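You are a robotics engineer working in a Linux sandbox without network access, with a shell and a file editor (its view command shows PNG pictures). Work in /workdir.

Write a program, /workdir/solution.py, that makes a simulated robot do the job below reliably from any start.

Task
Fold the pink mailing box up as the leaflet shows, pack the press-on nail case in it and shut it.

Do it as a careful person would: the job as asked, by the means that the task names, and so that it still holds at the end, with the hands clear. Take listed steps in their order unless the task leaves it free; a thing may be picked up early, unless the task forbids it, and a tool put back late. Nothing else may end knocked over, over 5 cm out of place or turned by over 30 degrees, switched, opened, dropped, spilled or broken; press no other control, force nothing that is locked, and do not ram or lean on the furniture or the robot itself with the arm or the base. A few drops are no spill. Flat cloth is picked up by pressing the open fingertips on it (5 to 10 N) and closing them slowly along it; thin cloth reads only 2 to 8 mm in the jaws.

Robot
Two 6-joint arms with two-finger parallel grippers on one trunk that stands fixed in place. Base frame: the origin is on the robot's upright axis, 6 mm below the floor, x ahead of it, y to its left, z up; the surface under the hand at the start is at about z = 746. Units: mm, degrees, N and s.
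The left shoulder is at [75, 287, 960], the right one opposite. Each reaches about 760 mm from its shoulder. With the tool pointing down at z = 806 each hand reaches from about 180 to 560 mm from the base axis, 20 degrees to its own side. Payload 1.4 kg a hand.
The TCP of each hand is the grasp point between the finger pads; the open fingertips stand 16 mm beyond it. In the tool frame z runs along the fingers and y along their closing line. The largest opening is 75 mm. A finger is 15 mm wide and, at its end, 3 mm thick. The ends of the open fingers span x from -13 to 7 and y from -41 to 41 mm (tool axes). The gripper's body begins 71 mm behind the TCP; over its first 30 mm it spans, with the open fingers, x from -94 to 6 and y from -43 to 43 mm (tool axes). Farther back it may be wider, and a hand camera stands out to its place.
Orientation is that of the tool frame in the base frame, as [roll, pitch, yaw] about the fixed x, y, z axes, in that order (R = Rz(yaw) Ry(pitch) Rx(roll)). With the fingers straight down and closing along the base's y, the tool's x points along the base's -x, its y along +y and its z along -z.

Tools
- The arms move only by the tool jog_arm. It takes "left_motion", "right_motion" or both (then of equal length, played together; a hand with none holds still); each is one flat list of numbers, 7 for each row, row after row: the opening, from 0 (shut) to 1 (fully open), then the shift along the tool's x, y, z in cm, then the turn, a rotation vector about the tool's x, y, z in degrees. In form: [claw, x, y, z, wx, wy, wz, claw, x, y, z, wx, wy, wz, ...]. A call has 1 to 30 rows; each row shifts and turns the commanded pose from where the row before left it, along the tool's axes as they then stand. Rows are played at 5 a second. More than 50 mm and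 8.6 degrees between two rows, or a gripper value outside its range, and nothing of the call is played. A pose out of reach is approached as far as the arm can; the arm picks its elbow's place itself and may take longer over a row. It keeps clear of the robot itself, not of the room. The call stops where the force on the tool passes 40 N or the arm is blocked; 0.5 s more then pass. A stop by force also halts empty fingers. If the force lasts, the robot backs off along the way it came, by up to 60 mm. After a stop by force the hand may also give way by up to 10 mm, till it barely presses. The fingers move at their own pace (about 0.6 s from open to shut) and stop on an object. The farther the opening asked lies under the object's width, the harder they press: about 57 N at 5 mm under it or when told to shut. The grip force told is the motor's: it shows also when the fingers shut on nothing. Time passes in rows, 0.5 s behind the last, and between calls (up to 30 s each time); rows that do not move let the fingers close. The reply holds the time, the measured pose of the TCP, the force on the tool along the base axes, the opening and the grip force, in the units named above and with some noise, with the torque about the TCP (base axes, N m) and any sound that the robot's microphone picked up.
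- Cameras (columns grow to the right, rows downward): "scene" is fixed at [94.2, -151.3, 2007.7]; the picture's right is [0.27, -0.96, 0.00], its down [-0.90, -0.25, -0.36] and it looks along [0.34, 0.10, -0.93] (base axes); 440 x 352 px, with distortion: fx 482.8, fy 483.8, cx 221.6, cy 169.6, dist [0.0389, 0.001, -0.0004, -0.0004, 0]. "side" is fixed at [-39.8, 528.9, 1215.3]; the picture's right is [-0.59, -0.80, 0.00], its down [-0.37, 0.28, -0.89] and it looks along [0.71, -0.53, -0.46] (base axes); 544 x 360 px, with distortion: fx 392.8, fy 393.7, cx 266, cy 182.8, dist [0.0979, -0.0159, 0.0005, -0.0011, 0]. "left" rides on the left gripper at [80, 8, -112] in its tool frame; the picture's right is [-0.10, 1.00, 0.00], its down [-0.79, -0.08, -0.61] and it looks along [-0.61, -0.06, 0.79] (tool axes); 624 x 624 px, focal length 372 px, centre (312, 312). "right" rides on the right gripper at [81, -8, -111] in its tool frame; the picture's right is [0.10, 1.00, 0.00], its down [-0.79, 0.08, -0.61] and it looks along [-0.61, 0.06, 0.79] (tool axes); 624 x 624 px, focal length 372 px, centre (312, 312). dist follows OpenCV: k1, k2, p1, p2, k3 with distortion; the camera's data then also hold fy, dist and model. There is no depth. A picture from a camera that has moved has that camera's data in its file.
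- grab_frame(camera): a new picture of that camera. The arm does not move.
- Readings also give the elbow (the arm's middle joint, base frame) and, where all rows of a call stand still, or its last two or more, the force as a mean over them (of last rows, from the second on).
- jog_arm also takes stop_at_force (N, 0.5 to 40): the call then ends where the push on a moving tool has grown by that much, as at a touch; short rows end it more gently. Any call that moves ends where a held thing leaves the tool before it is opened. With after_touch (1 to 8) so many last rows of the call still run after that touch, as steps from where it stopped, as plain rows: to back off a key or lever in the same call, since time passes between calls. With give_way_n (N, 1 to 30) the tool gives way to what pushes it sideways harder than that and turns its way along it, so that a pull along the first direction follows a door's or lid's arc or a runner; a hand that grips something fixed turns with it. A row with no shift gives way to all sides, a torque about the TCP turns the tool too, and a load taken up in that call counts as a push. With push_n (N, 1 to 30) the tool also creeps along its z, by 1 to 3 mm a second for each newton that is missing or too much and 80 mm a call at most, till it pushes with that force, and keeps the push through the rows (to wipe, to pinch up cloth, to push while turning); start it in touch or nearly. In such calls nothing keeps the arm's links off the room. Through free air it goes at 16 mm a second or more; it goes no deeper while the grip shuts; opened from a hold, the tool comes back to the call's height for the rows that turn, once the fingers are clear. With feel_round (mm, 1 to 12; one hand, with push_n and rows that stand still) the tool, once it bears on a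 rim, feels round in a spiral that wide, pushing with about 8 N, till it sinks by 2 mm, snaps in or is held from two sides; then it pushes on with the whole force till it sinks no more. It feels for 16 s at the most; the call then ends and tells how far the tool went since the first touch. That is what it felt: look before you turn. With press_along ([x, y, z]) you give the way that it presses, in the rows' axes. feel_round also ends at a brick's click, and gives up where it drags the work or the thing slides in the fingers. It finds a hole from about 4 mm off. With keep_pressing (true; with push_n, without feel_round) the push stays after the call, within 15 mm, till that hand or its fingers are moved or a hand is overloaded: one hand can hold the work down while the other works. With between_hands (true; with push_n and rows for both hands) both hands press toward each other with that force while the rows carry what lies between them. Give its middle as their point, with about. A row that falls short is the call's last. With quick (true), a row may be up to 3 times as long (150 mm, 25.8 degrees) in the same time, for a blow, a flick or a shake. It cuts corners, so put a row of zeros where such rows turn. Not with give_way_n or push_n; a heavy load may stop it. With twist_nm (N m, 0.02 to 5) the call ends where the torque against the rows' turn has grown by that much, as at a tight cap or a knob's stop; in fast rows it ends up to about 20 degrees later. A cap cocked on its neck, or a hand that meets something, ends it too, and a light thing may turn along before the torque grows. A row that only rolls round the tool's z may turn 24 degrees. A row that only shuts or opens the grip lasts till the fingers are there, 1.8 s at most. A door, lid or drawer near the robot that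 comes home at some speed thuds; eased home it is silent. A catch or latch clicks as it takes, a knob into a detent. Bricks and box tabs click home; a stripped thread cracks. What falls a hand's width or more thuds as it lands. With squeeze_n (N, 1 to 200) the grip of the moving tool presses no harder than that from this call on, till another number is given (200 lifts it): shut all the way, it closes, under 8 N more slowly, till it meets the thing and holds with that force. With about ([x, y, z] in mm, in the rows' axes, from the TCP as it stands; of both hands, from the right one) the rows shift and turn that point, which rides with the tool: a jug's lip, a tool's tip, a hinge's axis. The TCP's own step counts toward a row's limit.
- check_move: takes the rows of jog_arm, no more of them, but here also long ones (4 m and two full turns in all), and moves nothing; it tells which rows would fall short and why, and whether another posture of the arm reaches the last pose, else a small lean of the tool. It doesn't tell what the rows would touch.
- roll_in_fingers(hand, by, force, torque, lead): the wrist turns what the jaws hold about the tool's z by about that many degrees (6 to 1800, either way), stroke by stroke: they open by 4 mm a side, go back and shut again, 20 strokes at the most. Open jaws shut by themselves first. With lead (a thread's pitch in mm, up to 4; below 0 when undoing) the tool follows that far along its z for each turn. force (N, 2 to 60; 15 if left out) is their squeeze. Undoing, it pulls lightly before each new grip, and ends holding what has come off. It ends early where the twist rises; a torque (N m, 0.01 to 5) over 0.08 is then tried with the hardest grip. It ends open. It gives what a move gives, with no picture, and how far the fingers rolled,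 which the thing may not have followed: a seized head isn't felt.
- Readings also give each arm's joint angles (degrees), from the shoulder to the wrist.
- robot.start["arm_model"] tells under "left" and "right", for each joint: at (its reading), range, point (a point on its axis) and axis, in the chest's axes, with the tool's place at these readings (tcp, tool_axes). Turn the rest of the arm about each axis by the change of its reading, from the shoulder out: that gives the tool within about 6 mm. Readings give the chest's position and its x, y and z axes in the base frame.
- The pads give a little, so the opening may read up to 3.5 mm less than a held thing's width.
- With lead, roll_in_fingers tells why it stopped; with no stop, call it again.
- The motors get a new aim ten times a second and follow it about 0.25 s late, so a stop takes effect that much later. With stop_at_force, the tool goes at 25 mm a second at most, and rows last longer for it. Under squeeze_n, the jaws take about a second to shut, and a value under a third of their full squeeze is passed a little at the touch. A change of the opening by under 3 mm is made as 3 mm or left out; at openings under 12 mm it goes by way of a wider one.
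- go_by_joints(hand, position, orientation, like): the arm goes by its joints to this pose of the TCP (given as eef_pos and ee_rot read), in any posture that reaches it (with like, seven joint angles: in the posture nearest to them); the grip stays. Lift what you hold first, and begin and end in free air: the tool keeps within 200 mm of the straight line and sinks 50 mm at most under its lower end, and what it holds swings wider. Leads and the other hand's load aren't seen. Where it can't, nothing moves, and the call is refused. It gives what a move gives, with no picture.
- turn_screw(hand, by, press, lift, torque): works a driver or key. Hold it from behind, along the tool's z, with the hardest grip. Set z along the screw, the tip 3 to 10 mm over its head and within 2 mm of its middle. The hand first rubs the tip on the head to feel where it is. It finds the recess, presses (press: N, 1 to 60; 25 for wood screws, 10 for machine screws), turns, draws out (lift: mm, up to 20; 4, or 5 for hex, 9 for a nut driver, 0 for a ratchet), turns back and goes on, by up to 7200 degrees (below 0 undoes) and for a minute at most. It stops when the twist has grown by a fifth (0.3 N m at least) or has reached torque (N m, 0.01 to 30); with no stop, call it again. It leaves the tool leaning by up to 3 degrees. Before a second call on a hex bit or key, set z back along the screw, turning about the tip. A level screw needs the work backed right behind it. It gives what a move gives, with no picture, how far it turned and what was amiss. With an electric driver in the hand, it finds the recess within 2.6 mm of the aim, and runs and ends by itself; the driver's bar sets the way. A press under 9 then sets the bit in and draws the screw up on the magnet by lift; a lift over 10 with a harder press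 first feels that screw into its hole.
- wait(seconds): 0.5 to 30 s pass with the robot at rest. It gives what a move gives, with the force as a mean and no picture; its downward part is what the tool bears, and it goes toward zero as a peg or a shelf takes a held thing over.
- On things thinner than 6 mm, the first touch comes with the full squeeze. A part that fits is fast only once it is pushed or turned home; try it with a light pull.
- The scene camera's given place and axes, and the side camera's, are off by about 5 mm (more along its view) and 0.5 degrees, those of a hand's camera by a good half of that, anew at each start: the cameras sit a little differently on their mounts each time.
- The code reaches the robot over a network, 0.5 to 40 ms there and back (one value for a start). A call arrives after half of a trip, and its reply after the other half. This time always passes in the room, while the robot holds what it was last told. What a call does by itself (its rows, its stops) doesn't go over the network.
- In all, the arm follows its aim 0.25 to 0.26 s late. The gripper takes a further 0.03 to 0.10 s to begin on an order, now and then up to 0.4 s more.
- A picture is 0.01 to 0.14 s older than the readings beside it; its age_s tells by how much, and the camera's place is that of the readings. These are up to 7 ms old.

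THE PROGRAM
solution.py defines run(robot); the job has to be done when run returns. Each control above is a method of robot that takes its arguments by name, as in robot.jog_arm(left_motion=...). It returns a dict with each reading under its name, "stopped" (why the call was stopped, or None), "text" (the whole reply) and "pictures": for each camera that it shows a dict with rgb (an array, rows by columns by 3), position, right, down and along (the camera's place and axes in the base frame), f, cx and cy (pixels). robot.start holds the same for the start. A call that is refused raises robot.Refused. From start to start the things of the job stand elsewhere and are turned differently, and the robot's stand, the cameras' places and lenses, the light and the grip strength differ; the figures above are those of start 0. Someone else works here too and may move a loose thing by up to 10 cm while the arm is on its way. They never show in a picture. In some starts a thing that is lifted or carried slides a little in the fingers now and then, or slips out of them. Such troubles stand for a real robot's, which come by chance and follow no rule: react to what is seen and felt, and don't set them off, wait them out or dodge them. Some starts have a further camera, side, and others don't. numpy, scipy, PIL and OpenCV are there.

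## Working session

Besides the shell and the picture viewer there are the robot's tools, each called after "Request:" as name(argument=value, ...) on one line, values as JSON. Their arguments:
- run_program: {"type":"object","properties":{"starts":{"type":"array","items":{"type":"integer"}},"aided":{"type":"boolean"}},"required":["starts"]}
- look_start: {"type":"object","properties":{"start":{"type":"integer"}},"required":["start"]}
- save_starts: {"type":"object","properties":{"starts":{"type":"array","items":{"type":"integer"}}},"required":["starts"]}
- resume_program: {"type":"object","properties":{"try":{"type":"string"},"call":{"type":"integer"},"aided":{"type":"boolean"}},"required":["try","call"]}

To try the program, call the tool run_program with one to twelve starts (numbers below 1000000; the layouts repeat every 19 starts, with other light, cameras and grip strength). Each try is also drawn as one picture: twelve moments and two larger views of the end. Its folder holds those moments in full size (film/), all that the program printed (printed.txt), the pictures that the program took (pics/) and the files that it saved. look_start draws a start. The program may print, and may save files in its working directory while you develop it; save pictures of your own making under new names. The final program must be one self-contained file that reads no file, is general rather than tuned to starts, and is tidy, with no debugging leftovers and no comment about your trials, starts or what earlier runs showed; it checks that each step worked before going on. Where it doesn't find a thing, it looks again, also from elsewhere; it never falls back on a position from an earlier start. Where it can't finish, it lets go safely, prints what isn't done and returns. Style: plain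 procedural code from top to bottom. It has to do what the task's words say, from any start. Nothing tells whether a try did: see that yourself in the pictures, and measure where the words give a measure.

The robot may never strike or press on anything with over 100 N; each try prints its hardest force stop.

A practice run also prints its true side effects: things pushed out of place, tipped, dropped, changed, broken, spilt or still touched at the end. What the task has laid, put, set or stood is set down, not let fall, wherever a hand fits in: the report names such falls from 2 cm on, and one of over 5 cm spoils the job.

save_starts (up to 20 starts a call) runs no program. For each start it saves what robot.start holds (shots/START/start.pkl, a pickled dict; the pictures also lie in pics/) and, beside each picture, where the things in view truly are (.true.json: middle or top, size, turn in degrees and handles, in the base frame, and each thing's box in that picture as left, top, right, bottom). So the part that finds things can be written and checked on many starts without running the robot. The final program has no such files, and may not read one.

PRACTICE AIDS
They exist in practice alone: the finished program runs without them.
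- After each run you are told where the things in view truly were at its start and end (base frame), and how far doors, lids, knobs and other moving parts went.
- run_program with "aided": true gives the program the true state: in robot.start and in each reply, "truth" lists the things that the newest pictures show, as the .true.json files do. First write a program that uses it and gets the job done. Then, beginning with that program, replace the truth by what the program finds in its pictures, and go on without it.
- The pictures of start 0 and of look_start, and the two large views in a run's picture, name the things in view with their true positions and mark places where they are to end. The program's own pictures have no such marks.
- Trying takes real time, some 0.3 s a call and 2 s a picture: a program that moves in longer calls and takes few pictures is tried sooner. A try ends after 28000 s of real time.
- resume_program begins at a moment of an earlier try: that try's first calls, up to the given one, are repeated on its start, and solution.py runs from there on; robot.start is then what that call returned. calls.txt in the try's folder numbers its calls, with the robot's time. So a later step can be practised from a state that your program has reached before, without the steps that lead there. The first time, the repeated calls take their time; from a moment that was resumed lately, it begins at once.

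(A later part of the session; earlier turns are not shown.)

Request:
run_program(starts=[2], aided=true)

```text
start 2: the program ran to its end; ended at 81 s after 46 calls; force stops 0; side effects: none; picture: runs/090_start2/film.png
truly, at the start (base frame, mm): pink mailing box middle [470.0, 251.0, 740.0], turned 53.0 degrees; press-on nail case middle [680.0, -36.0, 750.0], turned -99.0 degrees; pink mailing box inside top [469.0, 252.0, 742.0], turned 53.0 degrees; pink mailing box left back ear middle [333.0, 219.0, 740.0], turned to 0.0 degrees (shut 90.0, open 0.0); pink mailing box left lid wing middle [268.0, 280.0, 740.0], turned to 0.0 degrees (shut 90.0, open 0.0); pink mailing box back wall middle [397.0, 305.0, 740.0], turned to -0.0 degrees (shut 90.0, open 0.0); pink mailing box lid middle [329.0, 357.0, 740.0], turned to 0.0 degrees (shut 90.0, open 0.0); pink mailing box left side middle [405.0, 164.0, 740.0], turned to 0.0 degrees (shut 90.0, open 0.0); pink mailing box lid flap middle [264.0, 405.0, 740.0], turned to 0.0 degrees (shut 90.0, open 0.0); pink mailing box right lid wing middle [385.0, 437.0, 740.0], turned to 0.0 degrees (shut 90.0, open 0.0); pink mailing box right back ear middle [462.0, 391.0, 740.0], turned to 0.0 degrees (shut 90.0, open 0.0); pink mailing box left front ear middle [479.0, 109.0, 740.0], turned to -0.0 degrees (shut 90.0, open 0.0); pink mailing box front wall middle [543.0, 196.0, 740.0], turned to -0.0 degrees (shut 90.0, open 0.0); pink mailing box right side middle [535.0, 337.0, 740.0], turned to 0.0 degrees (shut 90.0, open 0.0); pink mailing box wall top middle [562.0, 182.0, 740.0], turned to -0.0 degrees (shut 90.0, open 0.0); pink mailing box inner wall middle [582.0, 167.0, 740.0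], turned to 0.0 degrees (shut 90.0, open 0.0)
truly, at the end (base frame, mm): pink mailing box middle [470.0, 251.0, 740.0], turned 53.0 degrees; press-on nail case middle [639.0, 5.0, 750.0], turned -99.0 degrees; pink mailing box inside top [469.0, 252.0, 742.0], turned 53.0 degrees; pink mailing box left lid wing middle [268.0, 280.0, 740.0], turned to 0.0 degrees (shut 90.0, open 0.0); pink mailing box lid middle [329.0, 357.0, 740.0], turned to 0.0 degrees (shut 90.0, open 0.0); pink mailing box left back ear middle [333.0, 219.0, 740.0], turned to 0.0 degrees (shut 90.0, open 0.0); pink mailing box back wall middle [397.0, 305.0, 740.0], turned to -0.0 degrees (shut 90.0, open 0.0); pink mailing box lid flap middle [264.0, 405.0, 740.0], turned to 0.0 degrees (shut 90.0, open 0.0); pink mailing box right lid wing middle [385.0, 437.0, 740.0], turned to 0.0 degrees (shut 90.0, open 0.0); pink mailing box left side middle [405.0, 164.0, 740.0], turned to 0.0 degrees (shut 90.0, open 0.0); pink mailing box right back ear middle [462.0, 391.0, 740.0], turned to 0.0 degrees (shut 90.0, open 0.0); pink mailing box right side middle [535.0, 337.0, 740.0], turned to 0.0 degrees (shut 90.0, open 0.0); pink mailing box front wall middle [543.0, 196.0, 740.0], turned to -0.0 degrees (shut 90.0, open 0.0); pink mailing box left front ear middle [479.0, 109.0, 740.0], turned to -0.0 degrees (shut 90.0, open 0.0); pink mailing box wall top middle [562.0, 182.0, 740.0], turned to -0.0 degrees (shut 90.0, open 0.0); pink mailing box right front ear middle [609.0, 282.0, 740.0], turned to -0.0 degrees (shut 90.0, open 0.0)
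truly, parts that move: pink mailing box left back ear turns from 90 (shut) to 0 (open) degrees: 0 at the start, 0 to 0 on the way, 0 at the end; pink mailing box left lid wing turns from 90 (shut) to 0 (open) degrees: 0 at the start, 0 to 0 on the way, 0 at the end; pink mailing box back wall turns from 90 (shut) to 0 (open) degrees: -0 at the start, -0 to -0 on the way, -0 at the end; pink mailing box lid turns from 90 (shut) to 0 (open) degrees: 0 at the start, 0 to 0 on the way, 0 at the end; pink mailing box left side turns from 90 (shut) to 0 (open) degrees: 0 at the start, 0 to 0 on the way, 0 at the end; pink mailing box lid flap turns from 90 (shut) to 0 (open) degrees: 0 at the start, 0 to 0 on the way, 0 at the end; pink mailing box right lid wing turns from 90 (shut) to 0 (open) degrees: 0 at the start, 0 to 0 on the way, 0 at the end; pink mailing box right back ear turns from 90 (shut) to 0 (open) degrees: 0 at the start, 0 to 0 on the way, 0 at the end
right [95. 19. 29.] [-1.6, 0.0, 1.0]
4 [107.  -2.  -7.] [-0.3, 0.2, 0.1] [639.   5. -99.]
4 [111. -14.  -8.] [3.1, 0.4, -0.7] [639.   5. -99.]
4 [116. -27.  -6.] [4.1, 1.4, -0.5] [639.   5. -99.]
4 [122. -40.  -6.] [2.2, 0.8, -0.2] [639.   5. -99.]
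right [ 60. -25.  26.] [-1.1, -0.1, 1.5]
9 [ 74. -46.  -9.] [-2.6, -0.9, 9.8] [639.   5. -99.]
9 [ 75. -53.  -7.] [4.0, 1.4, 2.0] [639.   5. -99.]
9 [ 83. -68.  -7.] [5.3, 2.4, 1.1] [639.   5. -99.]
9 [ 89. -80.  -7.] [4.0, 1.3, 1.8] [639.   5. -99.]
```

```bash
cd /workdir && ls && wc -l src/*.py && cat build.sh && cat dev.py && cat solution.py
```

```text
__pycache__
ak.py
bodyfit.py
build.sh
cal1.py
cal2.py
caps.pkl
col.py
colfit.py
colfit2.py
dev.py
dv.sh
ex.py
exp_ears.py
fing.py
fr.py
fr2.py
fw.sh
geo.py
kin.py
lg.py
lg2.py
lg3.py
lg4.py
lg5.py
lg6.py
lg7.py
lib.py
main.py
main_old.py
mont.py
oth.pkl
othfit.py
pics
pl2.py
plan.py
rect.py
rl.py
runs
scan.py
sh.py
shots
solution.py
sq.sh
src
start0
steps.py
t1.py
t10.py
t11.py
t2.py
t3.py
t4.py
t5.py
t6.py
t7.py
t8.py
t9.py
tmp
top.py
trk.py
v.py
v2.py
  222 src/a_base.py
  308 src/b_see.py
  100 src/c_find.py
  185 src/d_move.py
   77 src/e_shift.py
  319 src/f_fold.py
  119 src/g_case.py
  153 src/h_lid.py
   71 src/z_run.py
 1554 total
cat /workdir/src/[a-z]_*.py > /workdir/main.py
import os,sys,pickle,numpy as np,cv2
os.system('sh /workdir/build.sh') if 0 else None
import main
from main import *
np.set_printoptions(precision=1,suppress=True,linewidth=200)
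TRUE={'front':'front wall','top':'wall top','inner':'inner wall','back':'back wall','lid':'lid','flap':'lid flap'}
for n,w in (('L','left'),('R','right')): TRUE.update({'side'+n:w+' side','fear'+n:w+' front ear','bear'+n:w+' back ear','wing'+n:w+' lid wing'})
class Spy:
    def __init__(s,robot): s.r=robot; s.n=0; s.T={}; s.log=[]; s.Refused=robot.Refused; s.start=robot.start; s.note(robot.start)
    def note(s,r):
        for t in r.get('truth',[]): s.T[t['name'].replace('pink mailing box ','')]=t
    def __getattr__(s,k):
        def call(**kw):
            s.n+=1; r=getattr(s.r,k)(**kw); s.note(r)
            if k!='grab_frame': s.log.append({'n':s.n,**{k:v for k,v in r.items() if k!='pictures'}})
            for key in r:
                if 'sound' in key or 'hear' in key or 'micro' in key: print('  SOUND',s.n,key,r[key])
            return r
        return call
class Dev:
    s=''; verbose=0; keep=1; troubles=0; patience=3
    def s2(d,t,h=RIGHT): s2('  '+t,h)
    def s4(d,t): s4('  '+str(t))
    def case_error(d):
        c=S.robot.T.get('press-on nail case')
        return np.r_[S.case[:2]-c['centre'][:2],wrap(S.case[2]-c['yaw'],180)] if c else ''
    def angles(d): return {n:S.robot.T[t]['now'] if t in S.robot.T else 0 for n,t in TRUE.items()}
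    def truebox(d):
        T=S.robot.T
        if not T: return np.zeros(4)
        p=vec(*T['back wall']['pivot'])-T['front wall']['pivot']; return np.r_[vec(*T['pink mailing box']['centre'])-1.5*UP,atan2(p[1],p[0])-90]
    def add(d,t): d.s+=' '+t
    def flush(d,t): print(t,d.s); d.s=''
    def state(d,*tag):
        print(*tag,'#%d'%S.robot.n,d.truebox().round(),'est',(S.x[BOX]-d.truebox()).round(),' '.join('%s=%.0f(%.0f)'%(n,a,S.angle[n]) for n,a in d.angles().items() if max(abs(a),abs(S.angle[n]))>2.5))
    def looked(d,hand,cam,hidden,f):
        im=cam['rgb'][...,::-1].copy(); n=S.robot.n
        if d.keep: pickle.dump(dict(hand=hand,cam={k:v for k,v in cam.items() if k!='rgb'},true=d.angles(),S=snapshot(),reply={k:v for k,v in S.reply.items() if k!='pictures'}),open('look%03d.pkl'%n,'wb'))
        if f:
            o,B=box()
            for u in expected_edges(cam,frames({**S.angle,**f.angles},o+f.x[:3],rotation(f.x[3:6])@B),hidden)[2]: cv2.circle(im,tuple(((u-.5)*4).round().astype(int)),4,(0,255,0),-1,cv2.LINE_AA,2)
        cv2.imwrite('look%03d.jpg'%n,im[::-1,::-1] if hand in HANDS else im)
        if not f: print('  look',n,'none')
        elif d.verbose or f.share<.62 or f.count<45: print('  look',n,hand[0],'%.2f %d'%(f.share,f.count),f.x[:6])
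def snapshot(): return {k:v for k,v in S.__dict__.items() if k not in('robot','reply','dev')}
def mark(name,loud=0): pickle.dump((S.robot.n,S.robot.T,snapshot()),open(name+'.pkl','wb')); (S.dev.state('MARK',name) if loud else print('  MARK',name,S.robot.n))
def save(): pickle.dump(S.robot.log,open('log.pkl','wb')); open('dev.txt','w').write('\n'.join(LOG)+'\n')
Dev.mark=staticmethod(mark)
def begin(robot,state=None):
    S.dev=Dev(); spy=Spy(robot)
    if not state: return set_up(spy)
    S.robot=spy; S.reply=robot.start
    S.edges,S.carrier,S.packed,S.clicked,S.guesses=NO_EDGES,None,False,False,[{}]
    S.robot.n,T,d=pickle.load(open('/workdir/runs/'+state+'.pkl','rb')); S.__dict__.update(d); S.robot.T={**T,**S.robot.T}
    if 'strain' not in d: S.strain=dict.fromkeys(HANDS,0)
    if 'last' not in d: S.last={h:(S.q[h],S.opening[h]) for h in HANDS}
def todo(a=0,b=99,patience=3):
    import traceback
    S.dev.patience=patience
    try:
        for i,st in enumerate(main.steps()):
            if a<=i<b: attempt(*st); mark('s%d'%i); S.dev.state('  done',st[0])
    except Exception as e:
        if not isinstance(e,SystemError): loud(traceback.format_exc()[-700:])
    save()
import builtins
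LOG=[]
def loud(*a): builtins.print(*a); LOG.append(' '.join(map(str,a)))
def quiet(*a):
    t=' '.join(map(str,a)); LOG.append(t)
    if not t.startswith('  '): builtins.print(t[:200])
main.print=quiet
def s2(tag,hand=RIGHT):
    A=S.dev.angles(); print(tag,'w%.0f'%width(hand),'F',S.force[hand].dot(box()[1]).round(),'| %.0f %.0f %.0f | s %.0f %.0f e %.0f %.0f'%tuple(A[n] for n in ('front','top','inner','sideL','sideR','fearL','fearR')),S.dev.truebox()[[0,1,3]].round())
def s4(tag):
    A=S.dev.angles(); print(tag,'| b %.0f l %.0f f %.0f w %.0f %.0f e %.0f %.0f s %.0f %.0f t %.0f'%tuple(A[n] for n in ('back','lid','flap','wingL','wingR','bearL','bearR','sideL','sideR','top')),S.dev.truebox().round())
print=quiet

_play=main.play
def trace(names,every=2,hands=HANDS,zmax=60):
    def play(hand,squeeze=None):
        Q=S.queue
        if hand not in hands or min(S_z(hand,q) for q,_ in Q)>zmax: return _play(hand,squeeze)
        for i in range(0,len(Q),every):
            S.queue=Q[i:i+every]; _play(hand,squeeze); A=S.dev.angles()
            print('    ',S.robot.n,hand[0],at(hand).round(),'w%.0f'%width(hand),' '.join('%.0f'%A[n] for n in names),'F',(box()[1].T@S.reply[hand+'_wrist_force']).round())
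    main.play=play if names else _play
def S_z(hand,q):
    p,R=true_pose(hand,q); return (p+R@TIP-box()[0])[2]
def guard(f):
    def run(robot):
        import traceback
        try: f(robot)
        except Exception: loud(traceback.format_exc()[-500:])
        save()
    return run
import sys; sys.path.insert(0,'/workdir')
from dev import *
@guard
def run(robot):
    begin(robot); todo(0,3,3); locate_case(); mark('c')
    def C():
        c=S.robot.T['press-on nail case']; return vec(*c['centre'][:2],c['yaw'])
    def rel(h):
        c=C(); o,B=box(); return (rz(c[2]).T@(o+B@at(h)-[*c[:2],S.dev.truebox()[2]])).round()
    for F in (4,9):
        ways = [(hand, (p, R), tilt / 10, [(p, R)]) for hand in HANDS for p in block((-28, 0, 28), [0], CASE[2:]) for yaw in range(0, 360, 15) for tilt in (22, 35, 45) for R in [stick(yaw, tilt)]]
        st=np.linspace(S.case,S.case+[-40,-10,0],4)
        hand,(p,R),count=longest_way(ways,st)
        hover_over_case(hand,p+40*UP,R,14)
        poses=[seen_from_box(s,p,R) for s in np.linspace(S.case,S.case+[-40,-10,0],4)]
        go(hand,poses[0][0]+6*UP,poses[0][1],mm=12); loud(hand,rel(hand),S.reply[hand+'_wrist_force'])
        for pose in poses:
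            go(hand,*pose,force=-F*UP,rows=2); loud(F,rel(hand),S.reply[hand+'_wrist_force'],C())
        go(hand,poses[-1][0]+50*UP); locate_case()
```

```bash
cd /workdir && cat src/a_base.py src/d_move.py
```

```text
"""Fold the pink mailing box, pack the press-on nail case in it and shut the lid.

Units are mm, degrees and N.  The box frame has its origin under the middle of the
box's base, x toward the right side, y toward the lid and z up.
"""
import itertools
import re
from types import SimpleNamespace

import cv2
import numpy as np
from scipy.spatial.transform import Rotation

S = SimpleNamespace()  # all that is known about the robot and the work
LEFT, RIGHT = HANDS = ('left', 'right')
OTHER = {LEFT: RIGHT, RIGHT: LEFT}


class Balked(Exception):
    """A step could not be carried through."""


def need(condition, trouble):
    if not condition:
        raise Balked(trouble)


# ---------------------------------------------------------------- geometry

def vec(*values):
    return np.array(values, float)


def sin(a):
    return np.sin(np.radians(a))


def cos(a):
    return np.cos(np.radians(a))


def atan2(y, x):
    return np.degrees(np.arctan2(y, x))


def wrap(a, period=360):
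    return (a + period / 2) % period - period / 2


def norm(v):
    return np.linalg.norm(v, axis=-1)


def rx(a):
    return np.array([[1, 0, 0], [0, cos(a), -sin(a)], [0, sin(a), cos(a)]])


def ry(a):
    return np.array([[cos(a), 0, sin(a)], [0, 1, 0], [-sin(a), 0, cos(a)]])


def rz(a):
    return np.array([[cos(a), -sin(a), 0], [sin(a), cos(a), 0], [0, 0, 1]])


def rotation(turn):
    return Rotation.from_rotvec(np.radians(turn)).as_matrix()


def turn_of(R):
    return np.degrees(Rotation.from_matrix(R).as_rotvec())


def block(xs, ys, zs):
    return np.array([(x, y, z) for x in xs for y in ys for z in zs], float)


UP = vec(0, 0, 1)
ZERO = vec(0, 0, 0)
TIP = vec(0, 0, 16)  # between the fingertips, in the tool frame
DOWN = np.diag([-1., 1, -1])


def lean(out, a, fan=0, flip=1):
    """Tool closing along heading out, its body leant by a against out and by fan across it."""
    return rz(out) @ ry(-a) @ rx(fan) @ rz(90 * flip) @ DOWN


def stick(yaw, tilt=21):
    """Tool tilted toward its camera; at 21 degrees the tapered fingers stand upright."""
    return rz(yaw) @ ry(tilt) @ rz(180) @ DOWN


# ---------------------------------------------------------------- the arms

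SIDE = {LEFT: 1, RIGHT: -1}
LOW = vec(-148, -88, 2, -88, 2, -118)
HIGH = vec(173, 118, 175, 88, 178, 118)
PARKED = vec(0, 0, 95, 80, 90, 0)
STIFFNESS = vec(80, 80, 80, 10, 10, 10)  # N m a radian
STICTION = vec(.27, .85, .7, .55, .38, .42)  # degrees by which a joint trails its aim
MOST_STRAIN = vec(2.5, 3, 3, 8, 8, 3)  # degrees by which a joint may be aimed beyond its goal for an unknown load
FLANGE = np.array([[0, 0, 1], [0, 1, 0], [-1, 0, 0.]])
WRIST = vec(-44, 0, -166.3)
HAND_CORNERS = np.array([TIP, [90, 8, -125], [-90, 0, -80], [-45, 60, -90], [-45, -60, -90], WRIST])
TRUNK_X = 180  # no part of a hand may come nearer to the trunk


def chain(hand, q):
    """TCP, tool axes, and a point and an axis for each joint."""
    s = SIDE[hand]
    A = rz(-s * q[0])
    p1 = vec(60, 300 * s, 960)
    p2 = p1 + A @ [20, 0, 0]
    p3 = p2 + A @ ry(q[1]) @ [0, 0, 264]
    p4 = p3 + A @ ry(q[1] + q[2] - 90) @ [245, 0, 60]
    B = A @ ry(q[1] + q[2] + q[3] - 90)
    p5 = p4 + B @ [74, 0, 0]
    R = B @ rz(s * (q[4] - 90)) @ rx(-s * q[5]) @ FLANGE
    axes = [[0, 0, -s], A[:, 1], A[:, 1], A[:, 1], s * B[:, 2], -s * R[:, 2]]
    return p5 - R @ WRIST, R, np.array([p1, p2, p3, p4, p5, p5]), np.array(axes)


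def solve(hand, p, R):
    """Joint readings that truly bring the TCP to (p, R), and the margin (below 0: out of reach)."""
    s = SIDE[hand]
    error = S.x[ARM[hand]]
    W = p + R @ (WRIST - error[TOOL]) - error[MOUNT] - [60, 300 * s, 960]
    swing = atan2(W[..., 1], W[..., 0])
    M = R @ FLANGE.T
    c, n = cos(swing)[..., None], sin(swing)[..., None]
    M0, M1 = c * M[..., 0, :] + n * M[..., 1, :], c * M[..., 1, :] - n * M[..., 0, :]
    pitch = atan2(-M[..., 2, 0], M0[..., 0])
    yaw = np.degrees(np.arcsin(np.clip(M1[..., 0], -1, 1)))
    roll = atan2(-M1[..., 2], M1[..., 1])
    r, z = np.hypot(W[..., 0], W[..., 1]) - 20 - 74 * cos(pitch), W[..., 2] + 74 * sin(pitch)
    span, upper, fore = np.hypot(r, z), 264, 252.24
    elbow = np.degrees(np.arccos(np.clip((span ** 2 - upper ** 2 - fore ** 2) / (2 * upper * fore), -1, 1)))
    lift = atan2(r, z) - atan2(fore * sin(elbow), upper + fore * cos(elbow))
    q = np.stack([-s * swing, lift, elbow + 13.76, pitch - lift - elbow + 76.24, s * yaw + 90, -s * roll], -1)
    q = q - error[OFFSET] - sag(q) @ error[SAG]
    trunk = p[..., 0] + (R[..., 0, :] @ HAND_CORNERS.T).min(-1) - TRUNK_X
    return q, np.minimum(np.minimum(q - LOW, HIGH - q).min(-1), np.minimum((upper + fore - span) / 2, trunk / 3))


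def sag(q):
    """How far the hand's weight bends each of the three pitching joints, up to a factor each."""
    wrist = 130 * sin(q[..., 1] + q[..., 2] + q[..., 3])
    elbow = wrist + 252 * sin(q[..., 1] + q[..., 2] - 13.76)
    levers = np.stack([(elbow + 264 * sin(q[..., 1])) / 300, elbow / 300, wrist / 100], -1)
    return np.eye(6, 3, -1) * levers[..., None, :]


def balls(hand, q, opening):
    """Middles and radii of balls that stand for the hand, its camera, the wrist and the forearm."""
    p, R, (_, _, elbow, bend, wrist, _), axes = chain(hand, q)
    on_hand = [(-44, 0, -95, 28), (*WRIST, 34), (92, 0, -128, 24), (45, 0, -125, 10)]
    for y in (1, -1):
        on_hand += [(0, y * opening / 2, 8, 6), (-18, y * (opening / 2 + 4), -25, 10),
                    (-5, y * 48, -68, 8), (-48, y * 48, -62, 8), (-88, y * 48, -68, 12)]
    on_hand, out = np.array(on_hand), 70 * SIDE[hand] * axes[4]
    on_arm = [wrist + out, (wrist + bend) / 2 + out, bend, (2 * bend + elbow) / 3]
    return np.r_[p + on_hand[:, :3] @ R.T, on_arm], np.r_[on_hand[:, 3], 34, 30, 51, 35]


def clearance(a, b):
    return (norm(a[0][:, None] - b[0]) - a[1][:, None] - b[1]).min()


def true_pose(hand, q):
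    error = S.x[ARM[hand]]
    p, R = chain(hand, q + error[OFFSET] + sag(q) @ error[SAG])[:2]
    return p + R @ error[TOOL] + error[MOUNT], R


def read_pose(hand):
    R = Rotation.from_euler('xyz', S.reply[hand + '_ee_rot'], degrees=True).as_matrix()
    return vec(*S.reply[hand + '_eef_pos']), R


def joints(hand):
    return np.delete(vec(*S.reply[hand + '_joint angles']), 2)


def width(hand):
    return S.reply[hand + '_gripper_width']


# ---------------------------------------------------------------- the estimate
# One Kalman filter (S.x, S.cov) holds the errors of both arms and the pose of the box.

OFFSET, MOUNT, TOOL, CAMERA, SAG = slice(0, 6), slice(6, 9), slice(9, 12), slice(12, 15), slice(15, 18)
ARM = {LEFT: slice(0, 18), RIGHT: slice(18, 36)}
BOX = slice(36, 40)  # x, y, z, yaw
ARM_MEAN = np.r_[np.zeros(15), .5, .3, .8]
ARM_SPREAD = np.r_[1, 1, 1, 2.2, 2.5, 2.5, [4.5] * 3, [2] * 3, [.35] * 3, [.3] * 3]


def box():
    return S.x[BOX][:3].copy(), rz(S.x[BOX][3])


def loosen(mm, deg):
    """The box may have slid by about this much."""
    S.cov[BOX, BOX] += np.diag(vec(mm, mm, 0, deg) ** 2)


def apparent_motion(hand):
    """How the box seems to shift and turn in a hand's camera: per entry of S.x, and by chance."""
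    q = joints(hand)
    p, R, points, axes = chain(hand, q)
    o = box()[0]

    def about(axes, points):
        return np.r_[np.radians(np.cross(axes, o - points)).T, axes.T]

    by_joints, by_camera, by_shift = about(axes, points), about(R.T, p + R @ TIP), np.eye(6, 3)
    G = np.zeros((6, len(S.x)))
    G[:, ARM[hand]] = -np.c_[by_joints, by_shift, by_shift @ R, by_camera, by_joints @ sag(q)]
    G[:, BOX] = np.eye(6)[:, [0, 1, 2, 5]]
    chance = np.c_[.8 * by_shift, .25 * by_camera]
    return G, chance @ chance.T


# ---------------------------------------------------------------- moving
# Moves are queued as joint positions.  S.q is where the joints are meant to come to rest; the aim
# that is sent lies beyond it, by the joints' stiction and by their give under the wanted force.

def drop_moves():
    for hand in HANDS:
        S.q[hand], S.heading[hand], S.force[hand], S.strain[hand] = joints(hand), 0, ZERO, 0
        S.last[hand], S.queue = (S.q[hand], S.opening[hand]), []


def reset_aims():
    """Make each arm's aim its present pose, so that the next rows start from a known one."""
    for hand in HANDS:
        S.aim[hand] = read_pose(hand)
        try:
            S.reply = S.robot.go_by_joints(hand=hand, position=S.reply[hand + '_eef_pos'],
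                                           orientation=S.reply[hand + '_ee_rot'], like=S.reply[hand + '_joint angles'])
        except S.robot.Refused:
            pass


def between(a, b, point, count):
    """Poses from a to b along which a point of the tool goes straight."""
    start, end, turn = a[0] + a[1] @ point, b[0] + b[1] @ point, turn_of(a[1].T @ b[1])
    turned = [(t, a[1] @ rotation(turn * t)) for t in np.arange(1, count + 1) / count]
    return [(start + (end - start) * t - R @ point, R) for t, R in turned]


def rows_needed(a, b, point, mm, deg):
    return int(max(norm(b[0] - a[0] + (b[1] - a[1]) @ point) / mm, norm(turn_of(a[1].T @ b[1])) / deg)) + 1


def play(hand, squeeze=None):
    """Send the queued rows.  Card that springs from the fingers ends a call, but not the move."""
    queued, S.queue = S.queue, []
    options = {'squeeze_n': squeeze} if squeeze else {}
    while queued:
        rows, sent = [], []
        while queued and len(rows) < 30:
            (p0, R0), pose = S.aim[hand], chain(hand, queued[0][0])[:2]
            count = rows_needed(S.aim[hand], pose, ZERO, 48, 8.3)
            S.aim[hand] = p, R = between(S.aim[hand], pose, ZERO, count)[0]
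            rows.append([np.clip(queued[0][1] / 75, 0, 1), *(R0.T @ (p - p0) / 10), *turn_of(R0.T @ R)])
            sent.append(queued)
            queued = queued[count == 1:]
        S.reply = S.robot.jog_arm(**{hand + '_motion': np.ravel(rows).tolist()}, **options)
        S.clicked = S.clicked or 'click' in str(S.reply.get('heard'))
        trouble = S.reply['stopped'] or ''.join(S.reply[key] for key in S.reply if 'out of reach' in key)
        if trouble:
            reset_aims()
            sprung = re.search(r'row (\d+).*left the tool', trouble)
            print('  stop', S.robot.n, trouble)  #dev
            if not sprung or S.carrier:
                drop_moves()
                raise Balked(f'{hand} hand, {trouble}')
            S.queue = [S.last[OTHER[hand]]]
            play(OTHER[hand])
            queued = sent[int(sprung[1]) - 1]


def queue(hand, q, force=ZERO, point=TIP, strain=0):
    p, R, points, axes = chain(hand, q)
    S.heading[hand] = np.clip(S.heading[hand] + (q - S.q[hand]) / .15, -1, 1)
    S.q[hand], S.force[hand], S.strain[hand] = q, force, strain
    give = np.degrees(np.cross(axes, (p + R @ point - points) / 1000) @ force / STIFFNESS)
    S.last[hand] = (q + STICTION * S.heading[hand] + give + strain).clip(LOW, HIGH), S.opening[hand]
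    S.queue.append(S.last[hand])


def path(hand, p=None, R=None, opening=None, force=ZERO, point=TIP, mm=30, deg=7, rows=None, wait=0, strain=0):
    """Queue a straight move of a point of the tool; p, R and force are in the box frame."""
    (o, B), start, still = box(), true_pose(hand, S.q[hand]), p is None and R is None
    R = start[1] if R is None else B @ R
    end = (start[0] + start[1] @ point if p is None else o + B @ p) - R @ point, R
    if opening is not None:
        S.opening[hand] = opening
    poses = between(start, end, point, rows or rows_needed(start, end, point, mm, deg))
    force_before, strain_before = S.force[hand], S.strain[hand]
    for i, pose in enumerate(poses + poses[-1:] * wait):
        q = S.q[hand] if still else solve(hand, *pose)[0].clip(LOW, HIGH)
        if solve(hand, *pose)[1] < 0 and i == len(poses) - 1: print('  unreachable', S.robot.n, hand[0], '%.0f' % solve(hand, *pose)[1])  #dev
        t = min(1, (i + 1) / len(poses))
        queue(hand, q, (1 - t) * force_before + t * B @ force, point, (1 - t) * strain_before + t * strain)


def go(hand, *args, squeeze=None, **options):
    path(hand, *args, **options)
    return play(hand, squeeze)


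def at(hand, point=TIP):
    """Where a point of the tool is now, in the box frame."""
    (o, B), (p, R) = box(), true_pose(hand, joints(hand))
    return B.T @ (p + R @ point - o)


def steer(hand, p, R, point=TIP):
    """A short move against springy card: each joint's strain grows with what it fell short last time."""
    strain = S.strain[hand] + .7 * (S.q[hand] - joints(hand))
    go(hand, p, R, point=point, rows=3, strain=strain.clip(-MOST_STRAIN, MOST_STRAIN))


def swing(*stations):
    """Joint positions, row by row, from the first station through the others."""
    return [q for a, b in zip(stations, stations[1:]) for q in np.linspace(a, b, int(np.abs(b - a).max() / 6) + 2)[1:]]


def column(hand, q):
    """Joint positions from q straight up to the travelling height."""
    steps = [q]
    while len(steps) < 14:
        p, R = true_pose(hand, steps[-1])
        if (p + R @ TIP - box()[0])[2] > S.height:
            break
        q, margin = solve(hand, p + 25 * UP, R)
        steps.append(q if margin > 2 else steps[-1] - [0, 4, 0, 0, 0, 0])
    return steps


def room(hand, q):
    """The least gap between this arm and the other one or what leans back behind the card."""
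    other, (normal, offset) = OTHER[hand], S.edges[1]
    middles, radii = arm = balls(hand, q, S.opening[hand])
    behind = middles[:, :2] @ normal - offset + .35 * (middles[:, 2] - box()[0][2]) - radii
    return min(clearance(arm, balls(other, joints(other), width(other))), behind.min())


def posture(hand, p, R, point=TIP):
    o, B = box()
    return solve(hand, o + B @ (p - R @ point), B @ R)


def travel(hand, p, R, opening, point=TIP):
    """Go over the top to a pose in the box frame, by a detour to the side if the other arm is in the way."""
    up, down = column(hand, S.q[hand]), column(hand, posture(hand, p, R, point)[0].clip(LOW, HIGH))[::-1]
    for q in up[1:]:
        queue(hand, q)
    S.opening[hand] = opening
    routes = [swing(up[-1], up[-1] - aside, down[0] - aside, down[0]) for aside in np.outer((0, 10, 20), np.eye(6)[0])]
    for q in max(routes, key=lambda route: min(25, *(room(hand, q) for q in route))) + swing(*down):
        queue(hand, q)
    play(hand, 30)


def hover(hand, p, R, opening, point=TIP):
    """Go to a pose over the box and check from there where the box is."""
    travel(hand, p, R, opening, point)
    need(look(hand), 'the box is not where it was')
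    if norm(at(hand, point) - p) > 12:
        go(hand, p, R, point=point)
        need(look(hand), 'the box is not where it was')


def park(hand):
    if np.abs(S.q[hand] - PARKED).max() > 3:
        for q in swing(*column(hand, S.q[hand]), PARKED):
            queue(hand, q)
        play(hand)


def rate(ways, o, B):
    """How well each way (hand, choice, cost, fingertip poses) is reached with its frame at (o, B)."""
    scores = []
    for hand, _, cost, poses in ways:
        P, Rs = np.array([p - R @ TIP for p, R in poses]), np.array([R for _, R in poses])
        margin = solve(hand, o[..., None, :] + P @ np.swapaxes(B, -1, -2), B[..., None, :, :] @ Rs)[1].min(-1)
        scores.append(np.minimum(margin, 12) + margin / 20 + 3 * np.minimum(margin - 3, 0) - cost)
    return np.array(scores)


def best_way(ways):
    """The hand and choice that are best for reach and leave room to the other arm."""
    tight = [min(15, *(room(hand, posture(hand, *pose)[0]) for pose in poses)) - 15 for hand, _, _, poses in ways]
    scores = rate(ways, *box()) + np.array(tight) / 2
    if scores.max() < 7: print('  low score %.0f (%.0f)' % (scores.max(), tight[scores.argmax()]))  #dev
    return ways[scores.argmax()][:2]


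def lone_way(ways):
    """The best way for a job of one hand; the other one is put aside."""
    hand = ways[rate(ways, *box()).argmax()][0]
    park(OTHER[hand])
    return best_way([way for way in ways if way[0] == hand])
```

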